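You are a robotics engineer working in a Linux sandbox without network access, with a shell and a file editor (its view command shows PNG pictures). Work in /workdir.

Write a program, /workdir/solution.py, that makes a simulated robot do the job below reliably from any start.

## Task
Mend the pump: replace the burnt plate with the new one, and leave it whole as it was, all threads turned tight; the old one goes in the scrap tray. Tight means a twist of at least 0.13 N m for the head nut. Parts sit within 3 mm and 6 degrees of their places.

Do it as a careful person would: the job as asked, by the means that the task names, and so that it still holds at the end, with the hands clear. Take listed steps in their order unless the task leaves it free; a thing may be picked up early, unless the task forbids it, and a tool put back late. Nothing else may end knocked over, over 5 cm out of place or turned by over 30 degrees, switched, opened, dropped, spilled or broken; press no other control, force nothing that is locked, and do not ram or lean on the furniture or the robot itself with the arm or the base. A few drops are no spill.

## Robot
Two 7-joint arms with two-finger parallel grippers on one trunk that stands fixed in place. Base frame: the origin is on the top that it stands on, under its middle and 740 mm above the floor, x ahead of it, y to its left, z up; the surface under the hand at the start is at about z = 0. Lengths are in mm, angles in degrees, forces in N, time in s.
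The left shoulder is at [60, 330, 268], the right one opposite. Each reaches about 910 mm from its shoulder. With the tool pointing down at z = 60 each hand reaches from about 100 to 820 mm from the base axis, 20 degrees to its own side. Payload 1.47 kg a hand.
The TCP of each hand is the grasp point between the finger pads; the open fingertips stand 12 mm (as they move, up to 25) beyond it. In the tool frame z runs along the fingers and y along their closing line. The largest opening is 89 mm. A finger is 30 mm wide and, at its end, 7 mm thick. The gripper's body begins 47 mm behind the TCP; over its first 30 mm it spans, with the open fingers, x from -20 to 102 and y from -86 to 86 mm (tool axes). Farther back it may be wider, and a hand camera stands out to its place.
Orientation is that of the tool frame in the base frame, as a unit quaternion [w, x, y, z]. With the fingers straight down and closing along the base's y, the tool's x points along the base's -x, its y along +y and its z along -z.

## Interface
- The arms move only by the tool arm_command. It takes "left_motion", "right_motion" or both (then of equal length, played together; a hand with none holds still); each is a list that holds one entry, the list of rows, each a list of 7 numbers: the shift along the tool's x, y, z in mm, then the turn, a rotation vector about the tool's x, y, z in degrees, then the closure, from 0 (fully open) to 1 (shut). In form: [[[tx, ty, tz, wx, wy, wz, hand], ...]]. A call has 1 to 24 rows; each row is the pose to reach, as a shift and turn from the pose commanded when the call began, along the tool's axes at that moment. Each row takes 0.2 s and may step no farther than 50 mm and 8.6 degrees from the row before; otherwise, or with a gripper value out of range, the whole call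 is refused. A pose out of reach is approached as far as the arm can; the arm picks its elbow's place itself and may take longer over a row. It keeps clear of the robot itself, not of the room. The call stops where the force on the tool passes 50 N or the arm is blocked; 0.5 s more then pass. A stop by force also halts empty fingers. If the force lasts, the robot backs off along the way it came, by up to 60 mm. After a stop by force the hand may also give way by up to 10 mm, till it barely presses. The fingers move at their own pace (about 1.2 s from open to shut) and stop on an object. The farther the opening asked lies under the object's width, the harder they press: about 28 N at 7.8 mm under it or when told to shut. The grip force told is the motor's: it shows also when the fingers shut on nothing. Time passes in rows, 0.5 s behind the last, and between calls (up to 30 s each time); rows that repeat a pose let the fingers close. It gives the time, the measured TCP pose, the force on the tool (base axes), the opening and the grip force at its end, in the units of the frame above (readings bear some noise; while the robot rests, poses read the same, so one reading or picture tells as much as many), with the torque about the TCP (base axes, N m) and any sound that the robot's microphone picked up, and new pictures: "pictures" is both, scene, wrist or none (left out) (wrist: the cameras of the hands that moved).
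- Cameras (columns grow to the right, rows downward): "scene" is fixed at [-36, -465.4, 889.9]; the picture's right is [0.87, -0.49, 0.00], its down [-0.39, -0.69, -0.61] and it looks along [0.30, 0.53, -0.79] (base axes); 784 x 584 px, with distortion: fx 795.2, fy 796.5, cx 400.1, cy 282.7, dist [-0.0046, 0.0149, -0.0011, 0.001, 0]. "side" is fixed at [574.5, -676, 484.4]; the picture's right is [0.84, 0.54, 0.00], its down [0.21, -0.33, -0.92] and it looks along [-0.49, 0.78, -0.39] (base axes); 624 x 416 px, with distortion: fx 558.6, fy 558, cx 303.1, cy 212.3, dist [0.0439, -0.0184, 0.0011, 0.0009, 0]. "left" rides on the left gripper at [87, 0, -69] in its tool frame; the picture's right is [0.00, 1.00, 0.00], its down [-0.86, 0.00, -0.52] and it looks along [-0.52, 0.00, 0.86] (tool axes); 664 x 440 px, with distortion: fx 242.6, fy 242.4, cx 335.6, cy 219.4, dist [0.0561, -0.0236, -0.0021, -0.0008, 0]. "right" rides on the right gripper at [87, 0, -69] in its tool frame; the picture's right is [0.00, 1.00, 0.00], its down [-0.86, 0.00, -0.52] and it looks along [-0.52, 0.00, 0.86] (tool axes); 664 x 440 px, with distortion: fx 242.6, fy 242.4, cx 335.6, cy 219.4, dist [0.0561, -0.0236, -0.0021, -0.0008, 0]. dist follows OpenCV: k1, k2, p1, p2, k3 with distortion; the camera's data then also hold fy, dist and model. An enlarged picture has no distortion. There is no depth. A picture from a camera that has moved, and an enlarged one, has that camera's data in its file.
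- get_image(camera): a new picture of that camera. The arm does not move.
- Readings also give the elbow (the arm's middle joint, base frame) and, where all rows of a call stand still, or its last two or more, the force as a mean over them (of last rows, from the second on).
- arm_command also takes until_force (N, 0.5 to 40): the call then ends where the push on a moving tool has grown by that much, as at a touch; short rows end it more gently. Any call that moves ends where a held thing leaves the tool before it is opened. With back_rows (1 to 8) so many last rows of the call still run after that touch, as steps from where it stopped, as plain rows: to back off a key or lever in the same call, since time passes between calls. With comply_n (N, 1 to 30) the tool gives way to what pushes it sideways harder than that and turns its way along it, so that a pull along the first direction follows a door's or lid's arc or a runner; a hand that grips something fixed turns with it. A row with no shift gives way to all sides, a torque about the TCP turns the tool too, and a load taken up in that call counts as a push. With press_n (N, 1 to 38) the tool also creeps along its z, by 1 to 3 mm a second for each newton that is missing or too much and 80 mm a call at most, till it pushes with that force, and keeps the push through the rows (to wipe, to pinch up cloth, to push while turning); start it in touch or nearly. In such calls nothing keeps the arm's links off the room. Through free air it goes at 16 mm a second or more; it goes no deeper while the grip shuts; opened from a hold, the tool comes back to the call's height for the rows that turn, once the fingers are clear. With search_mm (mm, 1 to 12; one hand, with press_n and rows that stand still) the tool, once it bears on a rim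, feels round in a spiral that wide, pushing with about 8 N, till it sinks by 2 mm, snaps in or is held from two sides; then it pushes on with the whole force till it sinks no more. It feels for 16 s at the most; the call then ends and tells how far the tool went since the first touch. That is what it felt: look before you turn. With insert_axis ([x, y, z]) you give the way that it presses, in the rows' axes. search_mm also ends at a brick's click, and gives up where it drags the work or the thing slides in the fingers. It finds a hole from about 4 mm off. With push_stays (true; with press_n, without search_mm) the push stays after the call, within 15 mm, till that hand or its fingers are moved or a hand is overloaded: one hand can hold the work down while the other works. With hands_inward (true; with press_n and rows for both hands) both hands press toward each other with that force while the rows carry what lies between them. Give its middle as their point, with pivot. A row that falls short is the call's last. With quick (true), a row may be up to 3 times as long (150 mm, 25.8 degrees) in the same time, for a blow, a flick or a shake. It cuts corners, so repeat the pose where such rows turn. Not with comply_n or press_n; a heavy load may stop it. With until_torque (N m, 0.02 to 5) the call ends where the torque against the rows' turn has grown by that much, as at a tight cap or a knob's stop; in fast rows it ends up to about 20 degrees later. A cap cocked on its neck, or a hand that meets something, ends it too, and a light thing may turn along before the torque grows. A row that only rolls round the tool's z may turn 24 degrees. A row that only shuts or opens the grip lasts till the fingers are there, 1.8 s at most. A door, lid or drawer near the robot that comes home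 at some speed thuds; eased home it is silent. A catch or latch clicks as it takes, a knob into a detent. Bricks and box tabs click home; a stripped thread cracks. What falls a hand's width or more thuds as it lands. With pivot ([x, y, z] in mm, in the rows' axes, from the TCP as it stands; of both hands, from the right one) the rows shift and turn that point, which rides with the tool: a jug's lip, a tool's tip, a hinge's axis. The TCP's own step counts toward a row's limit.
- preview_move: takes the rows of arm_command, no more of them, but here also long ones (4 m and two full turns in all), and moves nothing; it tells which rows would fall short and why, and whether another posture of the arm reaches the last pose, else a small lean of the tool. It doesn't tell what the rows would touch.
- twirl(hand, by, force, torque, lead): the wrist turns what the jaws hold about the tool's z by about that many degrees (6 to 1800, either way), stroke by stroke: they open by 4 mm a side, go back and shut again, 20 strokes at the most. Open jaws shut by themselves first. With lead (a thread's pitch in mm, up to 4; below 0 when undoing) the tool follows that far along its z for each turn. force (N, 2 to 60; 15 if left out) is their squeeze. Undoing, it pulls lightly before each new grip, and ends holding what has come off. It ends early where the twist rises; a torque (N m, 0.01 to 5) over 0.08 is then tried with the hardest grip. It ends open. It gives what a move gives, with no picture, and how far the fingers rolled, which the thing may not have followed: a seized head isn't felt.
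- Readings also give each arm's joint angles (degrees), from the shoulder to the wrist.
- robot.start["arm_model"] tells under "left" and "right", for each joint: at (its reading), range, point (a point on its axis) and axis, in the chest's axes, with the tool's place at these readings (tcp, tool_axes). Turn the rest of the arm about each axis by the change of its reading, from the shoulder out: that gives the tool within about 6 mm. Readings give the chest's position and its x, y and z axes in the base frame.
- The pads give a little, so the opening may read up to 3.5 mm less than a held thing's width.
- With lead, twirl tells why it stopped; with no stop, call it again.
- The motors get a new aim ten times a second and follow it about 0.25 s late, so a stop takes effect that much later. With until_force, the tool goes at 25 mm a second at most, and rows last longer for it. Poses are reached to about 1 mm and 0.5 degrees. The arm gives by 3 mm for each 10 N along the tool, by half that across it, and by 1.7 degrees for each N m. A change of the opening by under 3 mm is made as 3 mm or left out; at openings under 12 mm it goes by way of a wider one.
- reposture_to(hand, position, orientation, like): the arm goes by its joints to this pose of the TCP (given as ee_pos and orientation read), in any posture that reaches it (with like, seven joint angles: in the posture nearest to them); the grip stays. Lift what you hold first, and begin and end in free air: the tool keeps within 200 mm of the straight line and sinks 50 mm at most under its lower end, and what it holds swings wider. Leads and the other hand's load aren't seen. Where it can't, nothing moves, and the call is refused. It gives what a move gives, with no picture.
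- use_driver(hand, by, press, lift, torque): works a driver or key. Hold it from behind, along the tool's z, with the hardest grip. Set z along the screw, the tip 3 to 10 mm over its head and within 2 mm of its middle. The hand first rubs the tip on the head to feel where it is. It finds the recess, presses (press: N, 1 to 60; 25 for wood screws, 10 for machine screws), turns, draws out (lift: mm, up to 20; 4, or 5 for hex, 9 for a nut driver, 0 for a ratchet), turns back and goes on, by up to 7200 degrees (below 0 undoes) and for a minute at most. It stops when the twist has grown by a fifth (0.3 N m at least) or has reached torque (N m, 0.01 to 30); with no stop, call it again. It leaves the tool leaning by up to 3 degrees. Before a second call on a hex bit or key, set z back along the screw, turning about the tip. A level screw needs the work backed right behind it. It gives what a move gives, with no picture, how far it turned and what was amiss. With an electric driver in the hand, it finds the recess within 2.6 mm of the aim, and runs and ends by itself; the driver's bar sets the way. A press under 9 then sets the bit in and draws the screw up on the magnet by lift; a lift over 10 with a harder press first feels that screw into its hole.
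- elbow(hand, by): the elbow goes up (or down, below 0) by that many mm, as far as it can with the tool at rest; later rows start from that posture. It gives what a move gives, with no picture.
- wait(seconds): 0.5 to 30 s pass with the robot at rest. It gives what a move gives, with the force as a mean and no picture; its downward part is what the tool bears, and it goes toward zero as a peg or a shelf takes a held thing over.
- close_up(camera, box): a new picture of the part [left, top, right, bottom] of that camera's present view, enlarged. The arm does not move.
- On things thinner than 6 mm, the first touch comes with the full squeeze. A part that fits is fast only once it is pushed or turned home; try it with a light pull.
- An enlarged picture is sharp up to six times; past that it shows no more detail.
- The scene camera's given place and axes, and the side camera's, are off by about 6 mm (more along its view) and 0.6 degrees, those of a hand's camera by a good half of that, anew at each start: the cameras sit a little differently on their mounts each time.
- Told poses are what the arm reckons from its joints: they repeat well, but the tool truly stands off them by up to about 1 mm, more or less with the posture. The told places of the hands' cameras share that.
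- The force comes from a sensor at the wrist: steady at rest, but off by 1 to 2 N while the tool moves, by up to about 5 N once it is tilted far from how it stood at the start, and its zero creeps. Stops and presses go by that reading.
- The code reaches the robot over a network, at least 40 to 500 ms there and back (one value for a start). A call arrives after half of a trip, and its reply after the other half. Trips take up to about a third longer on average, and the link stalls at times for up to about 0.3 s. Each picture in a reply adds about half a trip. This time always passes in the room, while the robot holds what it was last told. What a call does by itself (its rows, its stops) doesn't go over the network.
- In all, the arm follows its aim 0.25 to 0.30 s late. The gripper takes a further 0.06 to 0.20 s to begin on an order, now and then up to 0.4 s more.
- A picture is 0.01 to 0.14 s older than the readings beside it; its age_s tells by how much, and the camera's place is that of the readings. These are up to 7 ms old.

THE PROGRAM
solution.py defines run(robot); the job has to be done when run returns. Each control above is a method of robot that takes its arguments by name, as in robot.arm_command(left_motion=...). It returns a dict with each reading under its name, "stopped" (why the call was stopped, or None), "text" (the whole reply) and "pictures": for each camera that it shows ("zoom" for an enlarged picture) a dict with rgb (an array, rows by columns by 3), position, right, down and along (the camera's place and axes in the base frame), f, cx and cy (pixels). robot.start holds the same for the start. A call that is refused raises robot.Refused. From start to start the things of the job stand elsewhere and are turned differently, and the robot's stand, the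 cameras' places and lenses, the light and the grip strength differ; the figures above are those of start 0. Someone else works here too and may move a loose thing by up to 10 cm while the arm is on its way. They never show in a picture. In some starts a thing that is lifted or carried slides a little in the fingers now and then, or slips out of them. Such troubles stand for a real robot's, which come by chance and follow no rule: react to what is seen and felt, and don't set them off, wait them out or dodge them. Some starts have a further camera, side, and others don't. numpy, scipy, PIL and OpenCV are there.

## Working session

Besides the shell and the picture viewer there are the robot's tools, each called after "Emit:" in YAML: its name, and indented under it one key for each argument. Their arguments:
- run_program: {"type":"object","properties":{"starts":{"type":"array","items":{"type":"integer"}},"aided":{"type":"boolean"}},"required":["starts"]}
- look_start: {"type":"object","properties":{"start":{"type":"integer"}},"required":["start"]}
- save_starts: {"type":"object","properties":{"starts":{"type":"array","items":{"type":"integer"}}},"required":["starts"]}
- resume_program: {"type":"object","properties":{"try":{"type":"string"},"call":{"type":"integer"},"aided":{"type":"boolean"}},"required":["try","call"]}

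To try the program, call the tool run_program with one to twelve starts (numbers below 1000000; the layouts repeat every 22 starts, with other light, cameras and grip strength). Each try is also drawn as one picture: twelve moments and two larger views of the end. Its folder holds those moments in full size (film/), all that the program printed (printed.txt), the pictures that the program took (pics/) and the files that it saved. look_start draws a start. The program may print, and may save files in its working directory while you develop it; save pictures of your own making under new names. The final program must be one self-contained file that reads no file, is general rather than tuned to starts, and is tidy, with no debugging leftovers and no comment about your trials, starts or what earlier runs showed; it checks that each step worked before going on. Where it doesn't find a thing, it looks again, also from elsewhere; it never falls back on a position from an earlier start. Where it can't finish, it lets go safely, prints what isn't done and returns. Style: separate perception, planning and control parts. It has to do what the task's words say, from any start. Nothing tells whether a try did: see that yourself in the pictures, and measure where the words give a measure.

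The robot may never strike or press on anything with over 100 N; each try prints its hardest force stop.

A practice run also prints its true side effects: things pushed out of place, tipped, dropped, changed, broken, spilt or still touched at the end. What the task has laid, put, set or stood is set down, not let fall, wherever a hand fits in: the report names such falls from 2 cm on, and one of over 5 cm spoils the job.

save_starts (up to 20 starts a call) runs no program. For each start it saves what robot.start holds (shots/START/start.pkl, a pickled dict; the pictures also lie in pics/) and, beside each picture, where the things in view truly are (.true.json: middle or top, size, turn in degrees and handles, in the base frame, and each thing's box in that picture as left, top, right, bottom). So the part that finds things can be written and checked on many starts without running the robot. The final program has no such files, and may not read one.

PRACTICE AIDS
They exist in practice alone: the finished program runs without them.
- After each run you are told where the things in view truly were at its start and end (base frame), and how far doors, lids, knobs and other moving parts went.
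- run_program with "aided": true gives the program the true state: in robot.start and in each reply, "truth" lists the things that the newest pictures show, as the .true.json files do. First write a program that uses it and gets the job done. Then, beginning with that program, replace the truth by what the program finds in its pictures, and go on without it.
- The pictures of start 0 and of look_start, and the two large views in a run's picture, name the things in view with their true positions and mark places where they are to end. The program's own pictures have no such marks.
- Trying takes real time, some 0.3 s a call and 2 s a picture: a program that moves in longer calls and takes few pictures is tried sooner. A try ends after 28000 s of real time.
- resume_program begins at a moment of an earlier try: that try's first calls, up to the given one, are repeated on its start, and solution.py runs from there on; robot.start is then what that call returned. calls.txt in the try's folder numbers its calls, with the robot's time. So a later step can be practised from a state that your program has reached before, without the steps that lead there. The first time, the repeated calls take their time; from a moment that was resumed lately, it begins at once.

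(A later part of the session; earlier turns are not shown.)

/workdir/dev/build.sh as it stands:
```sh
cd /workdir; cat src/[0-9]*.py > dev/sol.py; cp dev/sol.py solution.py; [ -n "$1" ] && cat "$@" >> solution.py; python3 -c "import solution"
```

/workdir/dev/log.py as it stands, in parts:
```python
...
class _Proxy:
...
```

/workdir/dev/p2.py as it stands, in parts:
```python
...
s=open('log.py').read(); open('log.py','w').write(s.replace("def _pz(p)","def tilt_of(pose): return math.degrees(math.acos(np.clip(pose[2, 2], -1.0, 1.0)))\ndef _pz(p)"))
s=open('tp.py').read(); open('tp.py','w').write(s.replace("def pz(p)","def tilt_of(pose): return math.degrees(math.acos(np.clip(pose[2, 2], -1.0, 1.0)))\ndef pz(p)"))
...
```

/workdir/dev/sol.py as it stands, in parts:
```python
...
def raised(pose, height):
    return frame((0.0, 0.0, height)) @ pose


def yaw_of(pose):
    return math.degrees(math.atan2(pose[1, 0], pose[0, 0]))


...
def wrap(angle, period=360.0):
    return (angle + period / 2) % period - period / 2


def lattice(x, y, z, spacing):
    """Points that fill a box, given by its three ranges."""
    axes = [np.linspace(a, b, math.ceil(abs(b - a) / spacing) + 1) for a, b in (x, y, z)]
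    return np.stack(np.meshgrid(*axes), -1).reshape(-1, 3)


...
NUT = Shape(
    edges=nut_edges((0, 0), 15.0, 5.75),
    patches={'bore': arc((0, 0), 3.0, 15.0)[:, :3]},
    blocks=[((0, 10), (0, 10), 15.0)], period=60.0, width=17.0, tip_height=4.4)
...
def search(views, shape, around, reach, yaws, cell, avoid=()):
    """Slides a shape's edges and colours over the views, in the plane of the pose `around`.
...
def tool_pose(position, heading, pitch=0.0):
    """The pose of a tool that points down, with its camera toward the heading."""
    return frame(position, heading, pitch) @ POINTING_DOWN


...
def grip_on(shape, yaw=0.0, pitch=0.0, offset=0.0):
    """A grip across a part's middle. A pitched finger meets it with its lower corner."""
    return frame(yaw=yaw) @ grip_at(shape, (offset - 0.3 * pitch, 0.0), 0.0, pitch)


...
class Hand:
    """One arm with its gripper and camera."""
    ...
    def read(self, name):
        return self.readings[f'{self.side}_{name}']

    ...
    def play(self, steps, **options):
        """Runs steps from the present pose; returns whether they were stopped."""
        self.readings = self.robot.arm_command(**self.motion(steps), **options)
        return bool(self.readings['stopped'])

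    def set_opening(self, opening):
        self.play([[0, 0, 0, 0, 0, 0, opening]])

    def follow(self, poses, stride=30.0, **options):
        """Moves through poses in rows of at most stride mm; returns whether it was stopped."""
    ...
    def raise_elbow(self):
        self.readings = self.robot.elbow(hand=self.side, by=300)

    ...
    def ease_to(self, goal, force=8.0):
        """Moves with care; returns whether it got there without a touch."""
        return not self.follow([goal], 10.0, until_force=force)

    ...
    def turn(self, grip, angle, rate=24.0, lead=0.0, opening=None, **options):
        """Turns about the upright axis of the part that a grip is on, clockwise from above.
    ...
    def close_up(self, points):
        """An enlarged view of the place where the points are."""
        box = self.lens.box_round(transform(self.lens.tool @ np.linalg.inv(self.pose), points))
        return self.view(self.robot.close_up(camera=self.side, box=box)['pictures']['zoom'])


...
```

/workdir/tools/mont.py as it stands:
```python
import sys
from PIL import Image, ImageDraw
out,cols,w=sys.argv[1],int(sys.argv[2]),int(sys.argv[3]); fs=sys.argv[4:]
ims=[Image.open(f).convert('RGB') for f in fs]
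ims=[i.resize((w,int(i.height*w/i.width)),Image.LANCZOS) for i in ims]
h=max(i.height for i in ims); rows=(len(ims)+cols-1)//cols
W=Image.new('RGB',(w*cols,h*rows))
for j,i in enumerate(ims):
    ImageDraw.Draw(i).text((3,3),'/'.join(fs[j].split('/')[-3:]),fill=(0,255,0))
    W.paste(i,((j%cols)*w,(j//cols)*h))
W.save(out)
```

```bash
cd /workdir; cat > dev/e20.py <<'E'

def run(robot):
    global _LOG
    _LOG = open('log.txt', 'w')
    r = _Proxy(robot); h = Hand(r, 'right'); h.opening = NUT.opening
    G = grip_on(NUT)
    def nut():
        t = robot.get_image(camera='right').get('truth') or []
        c = [x for x in t if x['name'] == 'head nut']
        return sorted(c, key=lambda x: np.linalg.norm(np.array(x.get('centre', x.get('top')))[:2] - (233, -517)))[0]
    def truth(tag):
        x = nut()
        print(tag, h.read('ee_pos')[2], round(yaw_of(h.pose)), h.read('force'), h.read('torque')[2], h.read('width'), x['centre'], x['yaw'], x['tilt'])
    home = h.pose
    h.turn(G, -60)
    for drop in (0, 3, 12, 20, 8):
        x = nut()
        h.follow([tool_pose(home[:3, 3], -107 + wrap(x['yaw'] + 30 + 107, 60))])
        h.set_opening(8.0); truth(f'== grip {drop}')
        if drop:
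            h.turn(G, -30, 8.0); truth('ccw first')
            if h.read('width') > 18: h.turn(G, -30, 8.0); truth('ccw more')
        h.turn(G, 40, 8.0, 1.5); truth('cw')
        h.turn(G, -160, 24.0, 1.5); truth('ccw')
        h.play([[0, 0, -1.5, 0, 0, 0]] * 2); truth('pull')
        if h.read('force')[2] < -1.5: return
        nxt = {0: 3, 3: 12, 12: 20, 20: 8, 8: 8}[drop]
        h.follow([raised(h.pose, 25)])
        h.follow([tool_pose(raised(home, nxt)[:3, 3], -100)])
        h.set_opening(NUT.opening); truth('dropped')
        if nut()['centre'][2] < 130 or nut()['tilt'] > 8: return
E
sh dev/build.sh dev/log.py dev/e20.py
```

```text
(no output)
```

Emit:
resume_program:
  try: "019_start26"
  call: 181
  aided: true

```text
start 26: the program crashed; ended at 424 s after 35 calls; force stops 0; side effects: cp nut3 is still touched; picture: runs/022_start26/film.png
truly, at the start (base frame, mm): new plate middle [173.0, -682.0, 5.0], turned -101.0 degrees; finned cylinder head middle [200.0, -470.0, 106.0], turned -90.0 degrees; red air shroud middle [200.0, -470.0, 133.0], turned -90.0 degrees; head nut middle [167.0, -423.0, 133.0], turned -90.0 degrees; head nut middle [233.0, -423.0, 133.0], turned -90.0 degrees; head nut middle [167.0, -517.0, 133.0], turned -90.0 degrees; head nut middle [233.0, -517.0, 133.0], turned -90.0 degrees; burnt plate middle [200.0, -470.0, 85.0], turned -90.0 degrees; scrap top [169.0, -179.0, 4.0], turned -93.0 degrees; red-handled valve middle [265.0, 39.0, 38.0], turned -90.0 degrees; push-in coupler middle [272.0, 93.0, 40.0], turned -90.0 degrees; push-in coupler middle [272.0, 147.0, 40.0], turned -90.0 degrees; push-in gauge middle [217.0, 39.0, 32.0], turned -90.0 degrees; white flow valve middle [211.0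, 93.0, 35.0], turned -90.0 degrees; red-handled valve middle [265.0, 201.0, 38.0], turned -90.0 degrees; bronze silencer middle [162.0, 39.0, 36.0], turned -90.0 degrees
truly, at the end (base frame, mm): new plate middle [173.0, -682.0, 5.0], turned -101.0 degrees; finned cylinder head middle [200.0, -470.0, 106.0], turned -90.0 degrees; red air shroud middle [200.0, -470.0, 133.0], turned -90.0 degrees; head nut middle [320.0, -604.0, 8.0], turned -150.0 degrees; head nut middle [233.0, -423.0, 133.0], turned -90.0 degrees; head nut middle [167.0, -517.0, 133.0], turned -90.0 degrees; head nut middle [236.0, -516.0, 159.0], turned 170.0 degrees; burnt plate middle [200.0, -470.0, 85.0], turned -90.0 degrees; scrap top [169.0, -179.0, 4.0], turned -93.0 degrees; pump leaflet middle [523.0, -457.0, 133.0], turned -93.0 degrees; scrap tray middle [169.0, -179.0, 11.0], turned -93.0 degrees
== grip 0 164.0 -104 [-2.7, 0.8, 0.7] 0.02 16.8 [233.0, -517.0, 142.0] -74.0 0
cw 163.9 -144 [-1.2, -0.4, 0.3] 0.01 16.8 [233.0, -517.0, 141.0] -114.0 0
ccw 164.2 16 [-0.1, 0.3, 0.2] 0.01 16.8 [233.0, -517.0, 142.0] 46.0 0
pull 166.0 16 [-0.2, 0.0, -0.1] 0.01 16.8 [233.0, -517.0, 144.0] 46.0 0
dropped 166.5 -100 [-0.2, 0.0, 0.2] 0.02 28.3 [233.0, -517.0, 142.0] -65.0 0
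== grip 3 164.6 -95 [-3.0, 0.1, 0.3] 0.02 16.8 [233.0, -517.0, 142.0] -65.0 0
ccw first 164.6 -65 [0.4, 0.1, 0.2] -0.12 19.6 [233.0, -517.0, 142.0] -63.0 0
ccw more 164.6 -35 [-0.2, 0.0, 0.5] 0.03 17.2 [233.0, -517.0, 142.0] -65.0 0
cw 164.4 -75 [-0.6, -0.3, 0.2] 0.01 16.8 [233.0, -517.0, 141.0] -105.0 0
ccw 164.7 85 [-0.9, 2.4, 0.1] 0.01 16.8 [233.0, -517.0, 142.0] 55.0 0
pull 166.9 85 [-0.4, 0.0, -0.2] 0.01 16.8 [233.0, -518.0, 144.0] 55.0 0
Traceback (most recent call last):
  File "solution.py", line 1734, in run
    h.follow([tool_pose(raised(home, nxt)[:3, 3], -100)])
    ~~~~~~~~^^^^^^^^^^^^^^^^^^^^^^^^^^^^^^^^^^^^^^^^^^^^^
  File "solution.py", line 1052, in follow
    raise Setback('the arm fell short of a pose')
<run_path>.Setback: the arm fell short of a pose
```

```bash
cd /workdir; python3 dev/v.py 019_start26 944 975 200; ls runs/019_start26/pics | grep png | tail -4;  python3 tools/mont.py /tmp/a.png 2 700 $(ls runs/019_start26/pics/*zoom.png | sort -V | tail -2)
```

```text
944 arm r t1821 13 [-42. -165.6 115.6 -0.1 -0.1 9.1 0.7] p [335.1,-379.9,84.4] hd -59.7 F [-0.7,-0.8,0.5] Tz 0.02 w 27.6 ez 552 
 # 946 rest NUT exp [335.06 -380.33 0 -60 0.] diff [0.07 -0.19 0.54 -0.03 0.09 -0.] [0.73] 
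948 arm r t1823 1 [-1. 0.5 0 0.1 0.2 0.1 0.7] p [335.0,-379.9,85.2] hd -59.9 F [-0.9,-0.8,0.5] Tz 0.01 w 27.6 ez 556 
949 arm r t1826 6 [0.3 0.3 55.5 0.1 0.2 0.1 0.7] {uf: 8.0} p [334.9,-380.5,29.8] hd -60.4 F [-0.9,-0.8,0.7] Tz 0.02 w 27.6 ez 565 
950 arm r t1828 1 [0 0 0 0 0 0 0.9] p [334.6,-379.6,29.7] hd -60.4 F [-0.6,-0.8,0.9] Tz 0.02 w 16.8 ez 565 
951 arm r t1830 6 [0.3 -0.4 -55. 0 0 0 0.9] {uf: 18.0} p [335.0,-379.8,84.6] hd -60.3 F [-0.6,-1.0,0.6] Tz 0.02 w 16.8 ez 556 
 # 953 held NUT exp [335.07 -379.82 54.5 -60.26 0.51] diff [1.02 0.14 0.65 -0.22 0.29 0.] [0.91,0.91,0.91] 
>> screw_on third nut
955 arm r t1837 24 [8. 51.4 -134.7 0.3 -0.4 -113.4 0.9] p [293.5,-412.1,219.0] hd 53.1 F [-0.8,-1.0,0.5] Tz 0.03 w 16.8 ez 502 
956 arm r t1838 1 [-6.3 -5.3 0.4 0.1 0.2 -5.9 0.9] p [285.3,-414.2,218.3] hd 59.1 F [-0.7,-0.8,0.5] Tz 0.02 w 16.8 ez 495 
958 arm r t1840 7 [-35.5 -38.8 -0.3 0.4 0.1 -32.7 0.9] p [282.9,-414.5,218.2] hd 60.7 F [-0.8,-0.9,0.6] Tz 0.02 w 7.2 ez 500 ['STOP 1: the held thing left the tool']
!! SETBACK in screw_on the arm was stopped on its way
!! SETBACK in carry the arm was stopped on its way
>> recover third nut
>> find_again third nut
959 arm r t1843 11 [1.8 -1. -111.8 -0.5 -0.1 60.7 0.] p [283.3,-413.8,330.3] hd -0.3 F [-0.9,-1.1,0.4] Tz 0.02 w 88.8 ez 502 
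 # search NUT [203.09 -227.22 0 60.67 0.] 0.44
 # 962 rest NUT exp [203.09 -227.22 0 60.67 0.] diff [-1.51 0.42 -1.04 -0.16 0.06 0.] [0.58] 
<< grasp inf None
>> drag third nut
<< drag inf
<< grasp inf None
!! SETBACK in carry no hand can get at it
<< grasp inf None
>> drag third nut
<< drag inf
<< grasp inf None
!! SETBACK in carry no hand can get at it
<< grasp inf None
>> drag third nut
<< drag inf
<< grasp inf None
!! SETBACK in carry no hand can get at it
<< grasp inf None
>> drag third nut
<< drag inf
<< grasp inf None
!! SETBACK in carry no hand can get at it
<< grasp inf None
>> drag third nut
<< drag inf
<< grasp inf None
!! SETBACK in carry no hand can get at it
<< grasp inf None
>> drag third nut
<< drag inf
<< grasp inf None
!! SETBACK in carry no hand can get at it
<< grasp inf None
>> drag third nut
<< drag inf
<< grasp inf None
!! SETBACK in carry no hand can get at it
<< grasp inf None
>> drag third nut
<< drag inf
<< grasp inf None
!! SETBACK in carry no hand can get at it
<< grasp inf None
>> drag third nut
<< drag inf
<< grasp inf None
!! SETBACK in carry no hand can get at it
<< grasp inf None
>> drag third nut
<< drag inf
<< grasp inf None
!! SETBACK in carry no hand can get at it
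<< grasp inf None
>> drag third nut
<< drag inf
<< grasp inf None
!! SETBACK in carry no hand can get at it
>> leave
963 arm r t1852 20 [-313.1 187.3 -73.2 -0.3 0.1 103.5 0.] p [-30.9,-600.1,403.5] hd -103.6 F [-0.8,-1.0,0.7] Tz 0.02 w 88.8 ez 528 
965 arm r t1855 7 [80.8 83.3 -15.9 0.2 -0.3 16.5 0.] p [-130.1,-658.8,419.2] hd -119.8 F [-0.6,-0.8,0.6] Tz 0.03 w 88.8 ez 562 
real 1679.1501333713531

872_zoom.png
949_zoom.png
956_zoom.png
960_zoom.png
```

View /tmp/a.png

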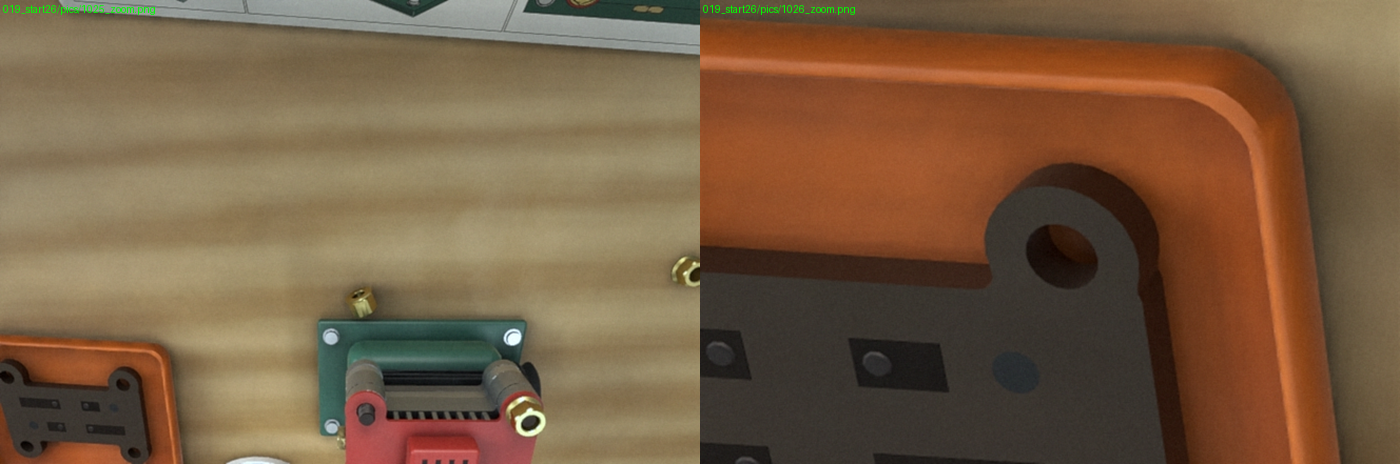

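```bash
cd /workdir; for d in runs/01[0-9]_start*; do [ -f $d/log.txt ] || continue; python3 - $d <<'E'
import sys,re
d=sys.argv[1]; cur=''; out=[]; n=0
for l in open(d+'/log.txt'):
    m=re.match(r'(\d+) ',l)
    if m: n=int(m.group(1))
    if l.startswith('>> carry'): cur=l[9:].strip()
    if 'left the tool' in l:
        p=re.search(r' p \[([^\]]*)\]',l); out.append(f"{n}:{cur}@{[round(float(x)) for x in p.group(1).split(',')]}{'(lift)' if '18.0}' in l else ''}")
print(d[5:], n, '; '.join(out)[:330])
E
done
```

```text
010_start18 0 
010_start21 0 
010_start7 0 
010_start8 0 
011_start0 0 
011_start5 0 
012_start5 115 109:nut 1 set aside@[227, -176, 193]
012_start7 108 103:nut 1 set aside@[180, -428, 194]
013_start0 337 
013_start5 665 
013_start7 677 356:new plate to its seat@[321, -644, 59](lift)
013_start8 682 
015_start0 933 
015_start1 667 
015_start10 364 313:cylinder head aside@[251, -219, 162](lift); 354:burnt plate to the scrap tray@[242, -52, 180]
015_start12 1030 
015_start15 932 
015_start18 961 
015_start2 941 
015_start21 457 
015_start3 996 
015_start4 975 
015_start6 352 
015_start9 969 
016_start1 69 
016_start21 69 
016_start6 24 
017_start1 9 
018_start0 24 19:@[250, -212, 35]
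018_start17 24 19:@[337, -286, 35]
018_start6 24 24:@[260, -255, 91]
019_start22 416 
019_start23 793 461:cylinder head to its seat@[170, -651, 136]
019_start24 744 
019_start26 966 171:second nut aside@[233, -518, 206](lift); 218:second nut aside@[233, -518, 174]; 273:second nut aside@[234, -518, 174]; 328:second nut aside@[234, -518, 174]; 379:second nut aside@[235, -519, 174]; 429:second nut aside@[234, -518, 174]; 958:third nut to its seat@[283, -414, 218]
019_start28 680 
019_start29 750 
019_start30 757 
019_start32 637 
019_start33 754 
019_start36 761 
019_start40 720 164:second nut aside@[328, -86, 141]
019_start43 856 
```

```bash
cd /workdir; cat > dev/e21.py <<'E'

def run(robot):
    global _LOG
    _LOG = open('log.txt', 'w')
    r = _Proxy(robot); h = Hand(r, 'right'); h.opening = NUT.opening
    G = grip_on(NUT)
    known = [(320, -604, 8), (233, -423, 133), (167, -517, 133), (167, -423, 133)]
    def nut():
        t = robot.get_image(camera='right').get('truth') or []
        c = [x for x in t if x['name'] == 'head nut' and min(math.dist(x['centre'], k) for k in known) > 4]
        return c[0] if c else None
    def save(tag, v, x):
        v = copy.copy(v); v.rgb = v.rgb.astype(np.uint8)
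        pickle.dump((dict(v.__dict__), x), open(f'{tag}.pkl', 'wb')); cv2.imwrite(f'{tag}.png', v.rgb[..., ::-1])
    h.turn(G, -60); h.set_opening(8.0); h.turn(G, 40, 8.0, 1.5); h.turn(G, -160, 24.0, 1.5)
    h.follow([raised(h.pose, 55)])
    for k in range(9):
        h.follow([tool_pose((350, -430, 219), 0)]); h.raise_elbow()
        h.set_opening(89.0)
        h.follow([tool_pose((320, -430, 330), 0)])
        x = nut(); print(k, x)
        if x is None: return
        c = np.array(x['centre'])
        save(f'n{k}_far', h.close_up(lattice((-170, 170), (-170, 170), (0, 0), 170.0) + (350, -430, 0)), x)
        if c[0] > 430 or c[0] < 290: return
        for j, (z, hd) in enumerate(((85, 0), (85, 70))):
            h.follow([tool_pose((*c[:2], z), hd)])
            save(f'n{k}_near{j}', h.close_up(lattice((-30, 30), (-30, 30), (0, 15), 100.0) + (*c[:2], 0)), x)
        h.opening = 36
        h.follow([tool_pose((*c[:2], 85), 0)])
        h.ease_to(tool_pose((*c[:2], 28), 0)); h.set_opening(6.0); print('   width', h.read('width'))
        h.follow([tool_pose((*c[:2], 219), 0)])
E
sh dev/build.sh dev/log.py dev/e21.py
```

```text
(no output)
```

Emit:
resume_program:
  try: "019_start26"
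  call: 181
  aided: true

```text
start 26: the program ran to its end; ended at 427 s after 27 calls; force stops 0; side effects: none; picture: runs/023_start26/film.png
truly, at the start (base frame, mm): new plate middle [173.0, -682.0, 5.0], turned -101.0 degrees; finned cylinder head middle [200.0, -470.0, 106.0], turned -90.0 degrees; red air shroud middle [200.0, -470.0, 133.0], turned -90.0 degrees; head nut middle [167.0, -423.0, 133.0], turned -90.0 degrees; head nut middle [233.0, -423.0, 133.0], turned -90.0 degrees; head nut middle [167.0, -517.0, 133.0], turned -90.0 degrees; head nut middle [233.0, -517.0, 133.0], turned -90.0 degrees; burnt plate middle [200.0, -470.0, 85.0], turned -90.0 degrees; scrap top [169.0, -179.0, 4.0], turned -93.0 degrees; red-handled valve middle [265.0, 39.0, 38.0], turned -90.0 degrees; push-in coupler middle [272.0, 93.0, 40.0], turned -90.0 degrees; push-in coupler middle [272.0, 147.0, 40.0], turned -90.0 degrees; push-in gauge middle [217.0, 39.0, 32.0], turned -90.0 degrees; white flow valve middle [211.0, 93.0, 35.0], turned -90.0 degrees; red-handled valve middle [265.0, 201.0, 38.0], turned -90.0 degrees; bronze silencer middle [162.0, 39.0, 36.0], turned -90.0 degrees
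truly, at the end (base frame, mm): new plate middle [173.0, -682.0, 5.0], turned -101.0 degrees; finned cylinder head middle [200.0, -470.0, 106.0], turned -90.0 degrees; red air shroud middle [200.0, -470.0, 133.0], turned -90.0 degrees; head nut middle [320.0, -604.0, 8.0], turned -150.0 degrees; head nut middle [233.0, -423.0, 133.0], turned -90.0 degrees; head nut middle [167.0, -517.0, 133.0], turned -90.0 degrees; head nut middle [266.0, -496.0, 8.0], turned 2.0 degrees; burnt plate middle [200.0, -470.0, 85.0], turned -90.0 degrees; scrap top [169.0, -179.0, 4.0], turned -93.0 degrees; pump leaflet middle [523.0, -457.0, 133.0], turned -93.0 degrees; scrap tray middle [169.0, -179.0, 11.0], turned -93.0 degrees
0 {'name': 'head nut', 'centre': [357.0, -429.0, 8.0], 'size': [21.0, 21.0, 15.0], 'yaw': 34.0, 'tilt': 0, 'foot_top_z': [0.0, 15.0]}
   width 17.2
1 {'name': 'head nut', 'centre': [266.0, -496.0, 8.0], 'size': [21.0, 21.0, 15.0], 'yaw': 2.0, 'tilt': 0, 'foot_top_z': [0.0, 15.0]}
```

```bash
cd /workdir; python3 - <<'E'
import cv2
a=cv2.imread('runs/019_start26/pics/1026_zoom.png'); print(a.shape)
import glob
f=sorted(glob.glob('runs/019_start26/pics/*zoom.png'),key=lambda s:int(s.split('/')[-1].split('_')[0]))[-2]
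a=cv2.imread(f); print(f,a.shape); h,w=a.shape[:2]
cx,cy=int(362/700*w),int(302/464*h)
cv2.imwrite('/tmp/b.png',cv2.resize(a[cy-40:cy+40,cx-60:cx+60],None,fx=6,fy=6,interpolation=cv2.INTER_CUBIC))
E
python3 tools/mont.py /tmp/a.png 3 520 /tmp/b.png runs/023_start26/n0_*.png runs/023_start26/n1_far.png
```

```text
(441, 664, 3)
runs/019_start26/pics/1025_zoom.png (441, 664, 3)
```

View /tmp/a.png

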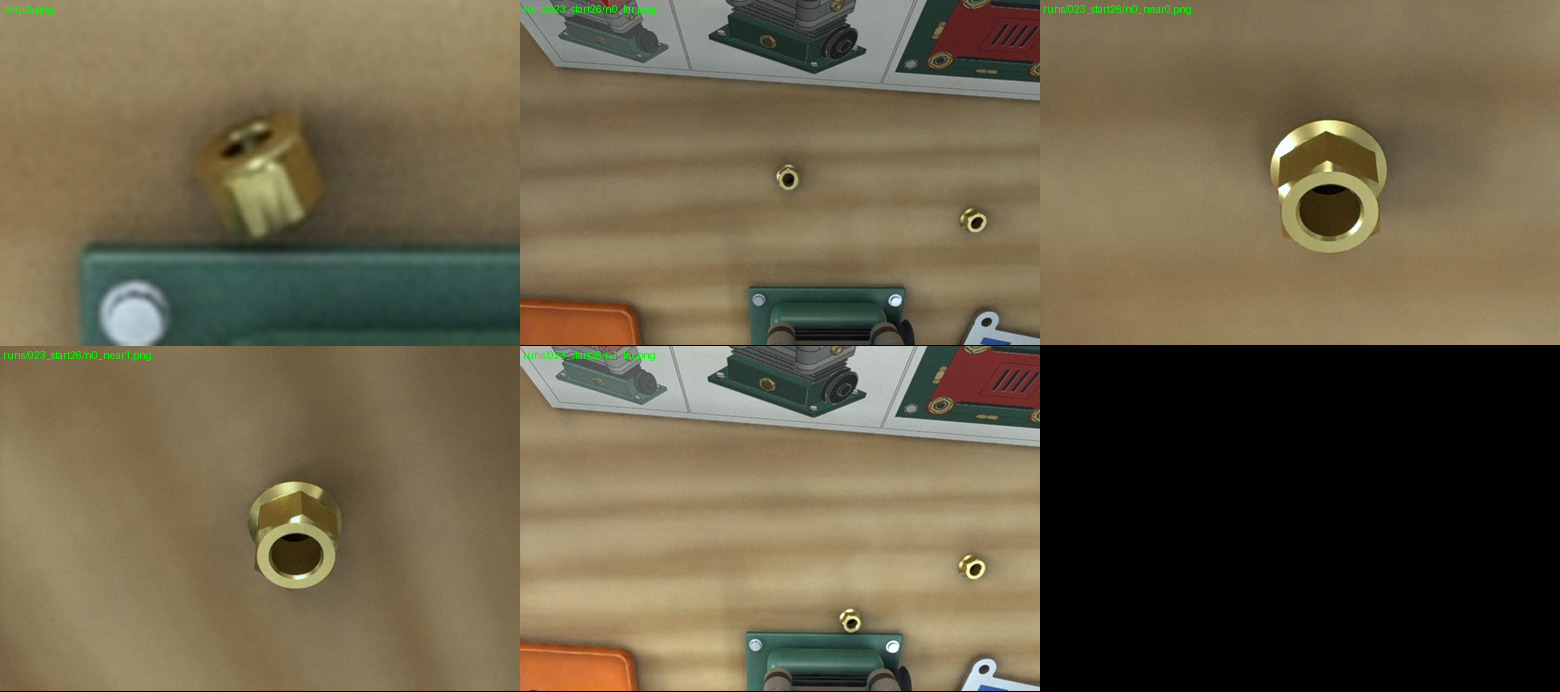

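```bash
cd /workdir; for s in 22 23 43 26 33 40 24 29 28 30 36; do echo "== $s"; grep -n "fall short" runs/019_start$s/log.txt | cut -c1-230 | awk '{k=substr($0,index($0,"preview"),200); if(c++<4) print}'; done
```

```text
== 22
109:104 preview right hand would fall short: row 6, 7 (row 6: joint 2, 7 at its end (1 is at the shoulder); short by 14.0 mm and 97.0 degrees; another posture of the arm reaches the last pose)
296:278 preview right hand would fall short: row 6, 7 (row 6: joint 7 at its end (1 is at the shoulder); short by 14.0 mm and 106.0 degrees; another posture of the arm reaches the last pose)
392:354 preview right hand would fall short: row 5, 6 (row 5: the arm would meet the other arm; short by 18.0 mm and 1.0 degrees; another posture of the arm reaches the last pose)
400:358 preview right hand would fall short: row 5 (row 5: the arm would meet the other arm; short by 8.0 mm and 1.0 degrees; another posture of the arm reaches the last pose)
== 23
324:311 preview right hand would fall short: row 5, 6 (row 5: the arm would meet the robot's body; short by 12.0 mm and 67.0 degrees; another posture of the arm reaches the last pose)
346:326 preview right hand would fall short: row 5, 6 (row 5: joint 2, 7 at its end (1 is at the shoulder); short by 10.0 mm and 50.0 degrees; another posture of the arm reaches the last pose)
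367:342 preview right hand would fall short: row 5, 6, 7 (row 5: joint 2, 7 at its end (1 is at the shoulder); short by 20.0 mm and 116.0 degrees; another posture of the arm reaches the last pose)
405:372 preview right hand would fall short: row 5, 6 (row 5: the arm would meet the robot's body; short by 26.0 mm and 133.0 degrees; another posture of the arm reaches the last pose)
== 43
300:287 preview right hand would fall short: row 6, 7 (row 6: joint 2, 7 at its end (1 is at the shoulder); short by 34.0 mm and 94.0 degrees; another posture of the arm reaches the last pose)
== 26
720:668 preview right hand would fall short: row 7, 8 (row 7: joint 7 at its end (1 is at the shoulder); short by 17.0 mm and 98.0 degrees; another posture of the arm reaches the last pose)
== 33
497:446 preview right hand would fall short: row 8 (row 8: the arm would meet the robot's body; short by 67.0 mm and 0.0 degrees; another posture of the arm reaches the last pose)
== 40
604:523 preview right hand would fall short: row 8, 9 (row 8: the arm would meet the robot's body; short by 0.0 mm and 7.0 degrees; another posture of the arm reaches the last pose)
== 24
393:372 preview right hand would fall short: row 5, 6, 7 (row 5: the arm would meet the robot's body; short by 18.0 mm and 109.0 degrees; another posture of the arm reaches the last pose)
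== 29
378:357 preview right hand would fall short: row 5, 6 (row 5: joint 4, 7 at its end (1 is at the shoulder); short by 30.0 mm and 153.0 degrees; another posture of the arm reaches the last pose)
== 28
== 30
== 36
```

```bash
cd /workdir; for s in 28 40 23 30 24; do echo "== $s"; python3 dev/v.py 019_start$s s | cut -c1-200 | grep -v "cannot reach" | head -14; done
```

```text
== 28
58 !! SETBACK in drag the arm fell short of a pose
== 40
58 !! SETBACK in drag the arm fell short of a pose
164 [328.1,-86.1,141.2] hd 98.1 F [0.4,-0.5,-0.1] Tz 0.01 w 8.8 ez 565 ['head pan,tilt: [1.8,68.8]','heard: thud','STOP 11: the held thing left the tool']
164 !! SETBACK in set_down the arm was stopped on its way
164 >> recover second nut
164 >> find_again second nut
316 !! SETBACK in set_down it has slid in the fingers
365 >> find_again new plate
== 23
449 !! SETBACK in set_down it did not come to rest at the right height
458 !! SETBACK in set_down it did not come to rest at the right height
461 6 0 0.2 -0.2 29.7 0.5] p [170.5,-650.9,136.3] hd -89.8 F [-0.4,-0.4,0.3] Tz -0.01 w 41.5 ez 563 ['heard: thud','STOP 7: the held thing left the tool']
461 !! SETBACK in set_down the arm was stopped on its way
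461 >> recover cylinder head
461 >> find_again cylinder head
== 30
145 5.6] hd 153.9 F [0.0,-1.5,-0.2] Tz 0.0 w 17.3 ez 456 ['STOP 2: the force on the tool passed its limit at 50 N (the readings are from after the stop)']
389 !! SETBACK in put_in_tray it did not come to rest at the right height
446 !! SETBACK in fit it has slid in the fingers
== 24
670 >> find_again fourth nut
```

```bash
cd /workdir; echo 22; python3 dev/v.py 019_start22 98 110 260 -J | grep -v "^ #"; echo 23;  python3 dev/v.py 019_start23 306 316 260 -J| grep -v "^ #"; echo 28; python3 dev/v.py 019_start28 54 62 220; echo 30; python3 dev/v.py 019_start30 136 150 260 -J
```

```text
22
98 arm r t200 10 [0 0 -1. 0 0 120 0.9] p [167.4,-22.9,163.2] hd -168.5 F [3.2,-0.1,0.0] Tz 0.01 w 17.2 J [72,-24,-1,151,-1,53,-120] ez 558 
99 arm r t201 2 [0 0 -1.5 0 0 0 0.9] p [167.3,-23.0,164.7] hd -168.5 F [2.2,0.9,-0.3] Tz 0.01 w 17.2 J [72,-24,-1,151,-1,53,-120] ez 557 
100 arm r t202 4 [-0.1 0.1 -5.5 0.1 -0.1 0 0.9] {uf: 4.0} p [166.7,-23.7,170.7] hd -168.8 F [0.0,-0.6,-0.2] Tz 0.01 w 17.2 J [72,-24,-1,150,0,54,-120] ez 557 
101 arm r t205 5 [0.1 -0.2 -48. 0 0 0 0.9] {uf: 18.0} p [166.6,-24.1,218.4] hd -168.8 F [0.1,-0.5,-0.2] Tz 0.0 w 17.2 J [72,-28,-1,145,0,63,-120] ez 551 
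>> set_down first nut
104 preview right hand would fall short: row 6,7 (row 6: joint 2,7 at its end (1 is at the shoulder); short by 14.0 mm and 97.0 degrees; another posture of the arm reaches the last pose)
!! SETBACK in set_down the arm cannot reach there
!! SETBACK in carry the arm cannot reach there
105 arm r t211 20 [-33.3 -54.1 -41.6 -0.3 0.2 131.2 0.9] p [209.6,-70.3,260.3] hd 59.9 F [0.1,-0.7,-0.2] Tz 0.01 w 17.2 J [41,-37,15,143,9,73,-9] ez 533 
>> set_down first nut
109 arm r t218 20 [12.7 170.3 177.5 0.4 -0.9 89.9 0.9] p [364.2,-144.6,83.6] hd -30.0 F [-0.2,-0.2,0.0] Tz 0.0 w 17.2 J [10,-7,21,151,5,36,57] ez 565 
23
306 arm r t637 11 [-0.5 -1. 108. 0.4 -0.2 0.2 0.4] {uf: 8.0} p [200.0,-469.9,152.1] hd -90.6 F [0.2,-0.1,0.3] Tz -0.01 w 54.5 J [-53,-59,8,172,8,67,39] ez 464 
307 arm r t639 1 [0 0 0 0 0 0 0.7] p [199.9,-469.9,152.0] hd -90.6 F [0.1,-0.1,1.0] Tz -0.02 w 34.0 J [-53,-59,8,172,8,67,39] ez 464 
308 arm r t644 11 [-0.2 0.2 -108.2 0 0 0 0.7] {uf: 18.0} p [199.5,-469.6,260.5] hd -90.6 F [0.2,0.0,-0.9] Tz -0.01 w 34.0 J [-54,-60,6,155,5,85,39] ez 460 
>> set_down shroud
311 preview right hand would fall short: row 5,6 (row 5: the arm would meet the robot's body; short by 12.0 mm and 67.0 degrees; another posture of the arm reaches the last pose)
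!! SETBACK in set_down the arm cannot reach there
!! SETBACK in carry the arm cannot reach there
312 arm r t649 9 [71.8 -73.4 -0.2 0 0.1 -45.6 0.7] p [272.3,-542.7,260.8] hd -44.8 F [0.3,0.0,-0.4] Tz -0.01 w 34.0 J [-42,-35,-3,143,-2,72,1] ez 537 
>> set_down shroud
316 arm r t657 23 [-187.3 -297.4 122.8 0.4 -0.7 -135.1 0.7] p [350.4,-199.6,138.3] hd 90.2 F [0.3,-0.4,-0.5] Tz -0.01 w 34.0 J [14,-22,10,154,6,48,-70] ez 559 
28
54 arm r t116 1 [2. 3.5 -1.2 -0.9 -0.2 -0.8 1.] p [153.8,-214.5,145.5] hd -13.1 F [0.7,0.9,0.4] Tz 0.07 w 0.0 ez 517 
55 arm r t120 11 [51.6 -0.8 87.3 0 0.5 -0.1 1.] {uf: 8.0} p [154.6,-214.1,44.4] hd -13.1 F [0.8,0.8,0.3] Tz 0.07 w 0.0 ez 559 
56 arm r t123 7 [4.2 -0.3 8.3 0.1 0 -0.1 1.] {uf: 4.0} p [154.4,-213.6,37.4] hd -13.1 F [0.9,0.4,1.0] Tz 0.07 w 0.0 ez 561 ["STOP 7: touch's line,as far along as the tool got"]
57 arm r t128 23 [182.4 64.2 -104.9 0 0 0 1.] {'press_n': 10.0} p [344.3,-322.3,37.5] hd -13.1 F [-1.5,1.7,22.5] Tz 0.06 w 0.0 ez 548 
58 arm r t130 4 [-53. 0 -94.1 0 0 0 1.] p [341.1,-322.8,137.2] hd -13.1 F [0.8,0.4,0.2] Tz 0.04 w 0.0 ez 564 
!! SETBACK in drag the arm fell short of a pose
59 arm r t133 9 [-45.1 -4.7 -115.7 -3.7 29.6 -14.2 1.] p [360.2,-321.9,260.2] hd 1.8 F [-0.2,-0.3,0.2] Tz 0.01 w 0.0 ez 538 
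<< grasp 0.6 ('right',array([0 ,0 ,24.34,180 ,180.]))
>> unscrew first nut
61 arm r t139 20 [-183.7 -304.5 50.2 0 0.2 -69. 0.7] p [167.7,-22.8,210.1] hd 70.5 F [-0.1,-0.4,0.1] Tz 0.0 w 27.9 ez 544 
 # 63 rest NUT exp [167.45 -23.11 125. 89.74 0.] diff [0.04 0 0.86 0.03 0.15 -0.] [0.61] 
30
136 arm r t267 2 [-0.2 1.1 -1.4 -0.1 0.1 -0.4 0.9] p [232.9,-217.8,163.2] hd -86.8 F [2.5,-0.1,-0.1] Tz -0.01 w 17.3 J [-3,-66,34,168,31,76,91] ez 428 
137 arm r t269 10 [0 0 -1. 0 0 120 0.9] p [232.3,-217.0,164.2] hd 153.2 F [-0.5,5.2,-0.5] Tz -0.01 w 16.7 J [53,-60,-20,169,-18,70,-104] ez 459 
138 arm r t270 2 [0 0 -1.5 0 0 0 0.9] p [232.3,-217.0,164.2] hd 153.3 F [1.2,6.2,-1.2] Tz -0.01 w 16.7 J [53,-60,-20,169,-18,70,-104] ez 459 
139 arm r t272 5 [0 0 -7. 0 0 0.1 0.9] {uf: 4.0} p [232.3,-216.9,164.1] hd 153.2 F [0.0,0.7,-0.2] Tz 0.0 w 16.7 J [53,-59,-20,169,-18,70,-104] ez 460 ["STOP 3: touch's line,as far along as the tool got"]
140 arm r t272 1 [0 0 1.5 0 0 0 0.9] p [232.3,-217.0,164.1] hd 153.3 F [-0.9,4.9,1.2] Tz 0.01 w 16.7 J [53,-60,-20,169,-18,70,-104] ez 459 
141 arm r t276 12 [0 0 0 0 0 -120 0.7] p [232.7,-217.3,162.6] hd -87.2 F [0.0,0.2,-0.3] Tz 0.01 w 27.5 J [-2,-65,34,168,31,76,92] ez 430 
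142 arm r t277 2 [0.2 0.3 -1.1 0.2 -0.1 -0.4 0.9] p [232.8,-218.1,163.5] hd -86.4 F [4.8,0.3,0.0] Tz 0.0 w 16.7 J [-2,-66,33,168,31,76,91] ez 427 
143 arm r t280 10 [0 0 -1. 0 0 120 0.9] p [231.6,-217.0,165.0] hd 153.5 F [-0.5,4.4,-0.2] Tz 0.02 w 16.7 J [54,-60,-20,169,-18,70,-104] ez 456 
144 arm r t281 2 [0 0 -1.5 0 0 0 0.9] p [231.7,-217.1,165.7] hd 153.5 F [-0.1,5.0,-0.7] Tz 0.01 w 16.7 J [54,-60,-20,169,-18,70,-104] ez 455 
145 arm r t282 5 [0.1 0.1 -6.3 0.1 -0.1 0 0.9] {uf: 4.0} p [231.8,-216.3,165.6] hd 153.9 F [0.0,-1.5,-0.2] Tz 0.0 w 17.3 J [54,-60,-20,169,-18,70,-104] ez 456 ['STOP 2: the force on the tool passed its limit at 50 N (the readings are from after the stop)']
146 arm r t283 1 [0 0 1.5 0 0 0 0.9] p [231.9,-216.6,165.0] hd 153.8 F [0.0,-0.4,0.5] Tz 0.0 w 17.3 J [54,-60,-20,169,-18,70,-104] ez 455 
147 arm r t286 12 [0 0 0 0 0 -119.7 0.7] p [231.8,-216.3,164.9] hd -86.9 F [0.4,0.0,0.3] Tz 0.0 w 28.4 J [-2,-66,33,168,32,76,91] ez 426 
148 arm r t287 2 [1.3 -0.5 0.2 -0.3 0.8 0 0.9] p [232.7,-217.6,164.9] hd -86.7 F [2.5,-0.2,0.4] Tz 0.0 w 17.3 J [-2,-66,33,168,31,76,91] ez 429 
149 arm r t290 10 [0 0 -1. 0 0 120 0.9] p [232.6,-217.1,165.0] hd 153.9 F [-0.9,3.8,0.0] Tz 0.01 w 17.3 J [54,-59,-20,169,-18,70,-104] ez 460 
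150 arm r t291 2 [0 0 -1.5 0 0 0 0.9] p [232.6,-217.1,166.8] hd 153.7 F [-0.7,3.6,-0.5] Tz 0.0 w 17.3 J [54,-59,-20,168,-18,70,-104] ez 460 
```

```bash
cd /workdir; echo 23;  python3 dev/v.py 019_start23 432 476 190; echo 30;  python3 dev/v.py 019_start30 380 400 190
```

```text
23
 # 433 rest HEAD exp [335.96 -695.34 0 30.25 0.] diff [-0.09 -0.22 -0.21 -0.15 -0.03 -0.02] [0.97] 
435 arm r t839 1 [0.4 0.5 0 0.1 0.3 -0.2 0.2] p [335.8,-696.0,135.2] hd 29.9 F [0.2,-0.3,-0.1] Tz -0.02 w 71.5 ez 555 
436 arm r t844 11 [0.1 0 106.3 -0.2 -0.2 -0.3 0.2] {uf: 8.0} p [335.9,-695.5,29.1] hd 30.5 F [0.0,-0.3,0.2] Tz -0.02 w 71.5 ez 530 
437 arm r t845 1 [0 0 0 0 0 0 0.5] p [335.8,-695.4,29.2] hd 30.4 F [0.2,-0.9,0.3] Tz -0.04 w 52.0 ez 531 
438 arm r t850 11 [0.3 -0.2 -107.3 0 0 0 0.5] {uf: 18.0} p [336.3,-694.9,136.4] hd 30.5 F [0.0,-0.3,-4.4] Tz -0.01 w 50.8 ez 556 
 # 440 held HEAD exp [336.03 -694.76 107.46 30.38 0.16] diff None [0.44,0.45,0.38] 
>> set_down cylinder head
442 arm r t858 24 [-131.9 -109.7 -103.2 0 0.2 112. 0.5] p [166.9,-667.4,239.6] hd -81.2 F [0.1,-0.1,-4.6] Tz -0.02 w 50.8 ez 558 
443 arm r t860 5 [-4.2 11.7 103. -0.2 0 8.8 0.5] p [154.7,-665.2,136.3] hd -90.3 F [0.2,-0.6,-4.4] Tz -0.02 w 50.8 ez 564 
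 # 445 held HEAD exp [154.8 -665.12 107.66 -90.32 0.16] diff None [0.44,0.38,0.42] 
447 arm r t863 1 [-0.2 -0.2 0 0 0.2 -0.3 0.5] p [154.8,-664.8,136.0] hd -89.8 F [-0.2,-0.7,-4.1] Tz -0.02 w 50.8 ez 564 
448 arm r t868 11 [-0.6 -0.2 100.1 0 -0.5 0.2 0.5] {uf: 8.0} p [155.2,-665.0,43.4] hd -89.9 F [0.1,0.0,-2.5] Tz 0.0 w 50.8 ez 562 ["STOP 11: touch's line,as far along as the tool got"]
449 arm r t869 4 [0.3 0 -92.6 0 0 0 0.5] p [154.7,-665.0,136.3] hd -89.8 F [0.3,-0.7,-4.3] Tz -0.02 w 50.8 ez 564 
!! SETBACK in set_down it did not come to rest at the right height
!! SETBACK in carry it did not come to rest at the right height
 # 450 held HEAD exp [154.7 -665.08 107.36 -89.84 0.16] diff None [0.44,0.38,0.46] 
>> set_down cylinder head
452 arm r t873 7 [0 -0.3 -0.2 0 -0.2 -29.8 0.5] p [155.5,-664.6,136.1] hd -60.3 F [0.2,-0.5,-3.6] Tz -0.02 w 50.8 ez 564 
 # 454 held HEAD exp [155.44 -664.86 107.66 -60.26 0.49] diff None [0.46,0.38,0.37] 
456 arm r t876 1 [-0.3 0.4 0 -0.1 0.5 -0.3 0.5] p [154.8,-665.9,136.0] hd -59.7 F [0.0,-0.5,-3.9] Tz -0.02 w 50.8 ez 564 
457 arm r t881 11 [-0.8 0 100.1 -0.3 -0.1 0.3 0.5] {uf: 8.0} p [154.8,-665.3,43.4] hd -60.3 F [-0.2,-0.6,-2.7] Tz -0.03 w 50.8 ez 562 ["STOP 11: touch's line,as far along as the tool got"]
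458 arm r t882 4 [0.3 0.2 -92.6 0 0 0 0.5] p [154.6,-664.6,136.6] hd -60.3 F [0.0,-0.4,-4.0] Tz -0.02 w 50.8 ez 563 
!! SETBACK in set_down it did not come to rest at the right height
!! SETBACK in carry it did not come to rest at the right height
 # 459 held HEAD exp [154.54 -664.7 107.66 -60.26 0.23] diff None [0.42,0.37,0.38] 
>> set_down cylinder head
461 arm r t886 7 [-5. -20.6 0 0.2 -0.2 29.7 0.5] p [170.5,-650.9,136.3] hd -89.8 F [-0.4,-0.4,0.3] Tz -0.01 w 41.5 ez 563 ['heard: thud','STOP 7: the held thing left the tool']
!! SETBACK in set_down the arm was stopped on its way
!! SETBACK in carry the arm was stopped on its way
>> recover cylinder head
>> find_again cylinder head
462 arm r t890 15 [0.8 -69.5 -193.7 0.1 -0.1 -89.8 0.] p [240.1,-651.2,329.7] hd -0.3 F [-0.3,-0.5,-0.2] Tz -0.02 w 88.8 ez 557 
 # search HEAD [166.5 -650.99 0 -84.84 0.] 0.85
 # 465 rest HEAD exp [166.5 -650.99 0 -84.84 0.] diff [0.44 -0.2 -0.57 -0.23 -0.11 0.9] [0.97] 
<< grasp 2.7 ('right',array([-4. ,0 ,28.94,0 ,180.]))
<< grasp 2.7 ('right',array([-4. ,0 ,28.94,0 ,180.]))
467 arm r t896 14 [-73.8 -4. 193.1 0.2 -0.2 83.6 0.2] p [166.4,-646.5,136.9] hd -83.7 F [0.1,-0.3,0.3] Tz -0.01 w 71.5 ez 562 
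 # 469 rest HEAD exp [166.7 -651.38 0 -83.93 0.] diff [-0.23 -1.07 -0.32 -0.01 0.09 -0.02] [0.98] 
471 arm r t898 1 [0.9 1.4 0 -0.1 0.2 0.4 0.2] p [165.0,-647.7,136.7] hd -84.0 F [-0.3,-0.6,0.1] Tz -0.01 w 71.5 ez 562 
472 arm r t903 11 [-0.5 -0.6 107.8 0.2 -0.2 0 0.2] {uf: 8.0} p [164.9,-647.6,29.1] hd -84.0 F [-0.2,-0.4,0.1] Tz -0.01 w 71.5 ez 561 
473 arm r t905 1 [0 0 0 0 0 0 0.5] p [164.8,-647.4,28.9] hd -84.0 F [-0.1,-0.9,0.5] Tz 0.01 w 52.0 ez 561 
474 arm r t910 11 [-0.1 -0.2 -107.6 0 0 0 0.5] {uf: 18.0} p [165.5,-647.5,136.9] hd -84.0 F [-0.1,-0.5,-4.1] Tz -0.01 w 52.0 ez 562 
 # 476 held HEAD exp [165.85 -651.35 107.64 -84. 0.26] diff [-0.37 0.23 0.18 0.17 -0.01 -0.29] [0.86,0.86,0.86] 
>> fit cylinder head
30
381 arm r t738 3 [-7.5 -2.6 2.6 -0.1 -0.3 -2.2 0.5] p [148.4,156.2,136.7] hd 74.3 F [-0.4,0.3,-5.7] Tz 0.01 w 52.1 ez 544 
 # 383 held BURNT_PLATE exp [148.65 155.59 111.88 74.44 0.32] diff [-0.09 -0.2 0.06 -0.04 0.03 -0.05] [0.95,0.75,0.73] 
385 arm r t740 1 [0.9 0 0 0.1 0.3 0.2 0.5] p [149.1,157.8,136.9] hd 74.2 F [-0.2,0.3,-5.6] Tz 0.01 w 52.1 ez 543 
 # 386 rest TRAY exp [149.12 156.48 0 74.21 0.] diff [-0.01 -0.17 -0.32 0 0.23 0.29] [0.98] 
387 arm r t745 11 [0.9 -0.4 101.2 0.1 0.3 0.2 0.5] {uf: 8.0} p [149.2,157.3,35.1] hd 73.7 F [0.0,0.2,-5.4] Tz 0.01 w 52.1 ez 515 
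388 arm r t747 9 [-0.1 -0.3 13.4 -0.1 -0.2 -0.3 0.5] {uf: 4.0} p [148.8,157.4,34.4] hd 73.7 F [-0.2,0.1,-5.1] Tz 0.02 w 52.1 ez 515 ["STOP 4: touch's line,as far along as the tool got"]
389 arm r t748 4 [-0.6 0.1 -102.5 0 0 0 0.5] p [149.1,157.3,136.7] hd 73.7 F [-0.1,0.1,-5.8] Tz 0.01 w 52.1 ez 544 
!! SETBACK in put_in_tray it did not come to rest at the right height
!! SETBACK in carry it did not come to rest at the right height
 # 390 held BURNT_PLATE exp [149.33 156.65 112.03 73.91 0.14] diff [-0.19 0.1 -5.22 0.14 0.07 -0.07] [0.97,0.69,0.96] 
>> put_in_tray burnt plate
392 arm r t750 4 [0.1 -0.1 -4.8 -0.2 0 -12.7 0.5] p [148.4,157.7,141.0] hd 86.6 F [-0.1,0.3,-5.5] Tz 0.01 w 52.1 ez 545 
 # 394 held BURNT_PLATE exp [148.74 157.12 111.22 86.7 0.29] diff [-0.25 -0.15 -0.29 -0.16 0.08 0.01] [0.96,0.71,0.96] 
396 arm r t753 1 [-0.1 0.5 0 0 -0.1 0.2 0.5] p [148.4,157.9,141.4] hd 86.6 F [0.1,0.3,-5.5] Tz 0.01 w 52.1 ez 544 
 # 397 rest TRAY exp [149.35 156.67 0 74.5 0.] diff [-0.01 0.01 -0.92 0.04 0.04 -0.38] [0.97] 
398 arm r t758 11 [1.1 -0.2 100.2 0.3 0.3 0.2 0.5] {uf: 8.0} p [149.9,157.7,41.2] hd 86.5 F [0.1,0.2,-5.4] Tz 0.01 w 52.1 ez 517 
399 arm r t760 10 [0 -1. 14. 0 0 0.1 0.5] {uf: 4.0} p [148.8,157.7,34.4] hd 86.0 F [-0.1,0.2,-5.5] Tz 0.02 w 52.1 ez 514 ["STOP 7: touch's line,as far along as the tool got"]
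400 arm r t761 1 [0 0 0 0 0 0 0.2] p [149.0,157.8,34.9] hd 86.0 F [-0.1,0.1,0.2] Tz 0.01 w 71.6 ez 515 
```

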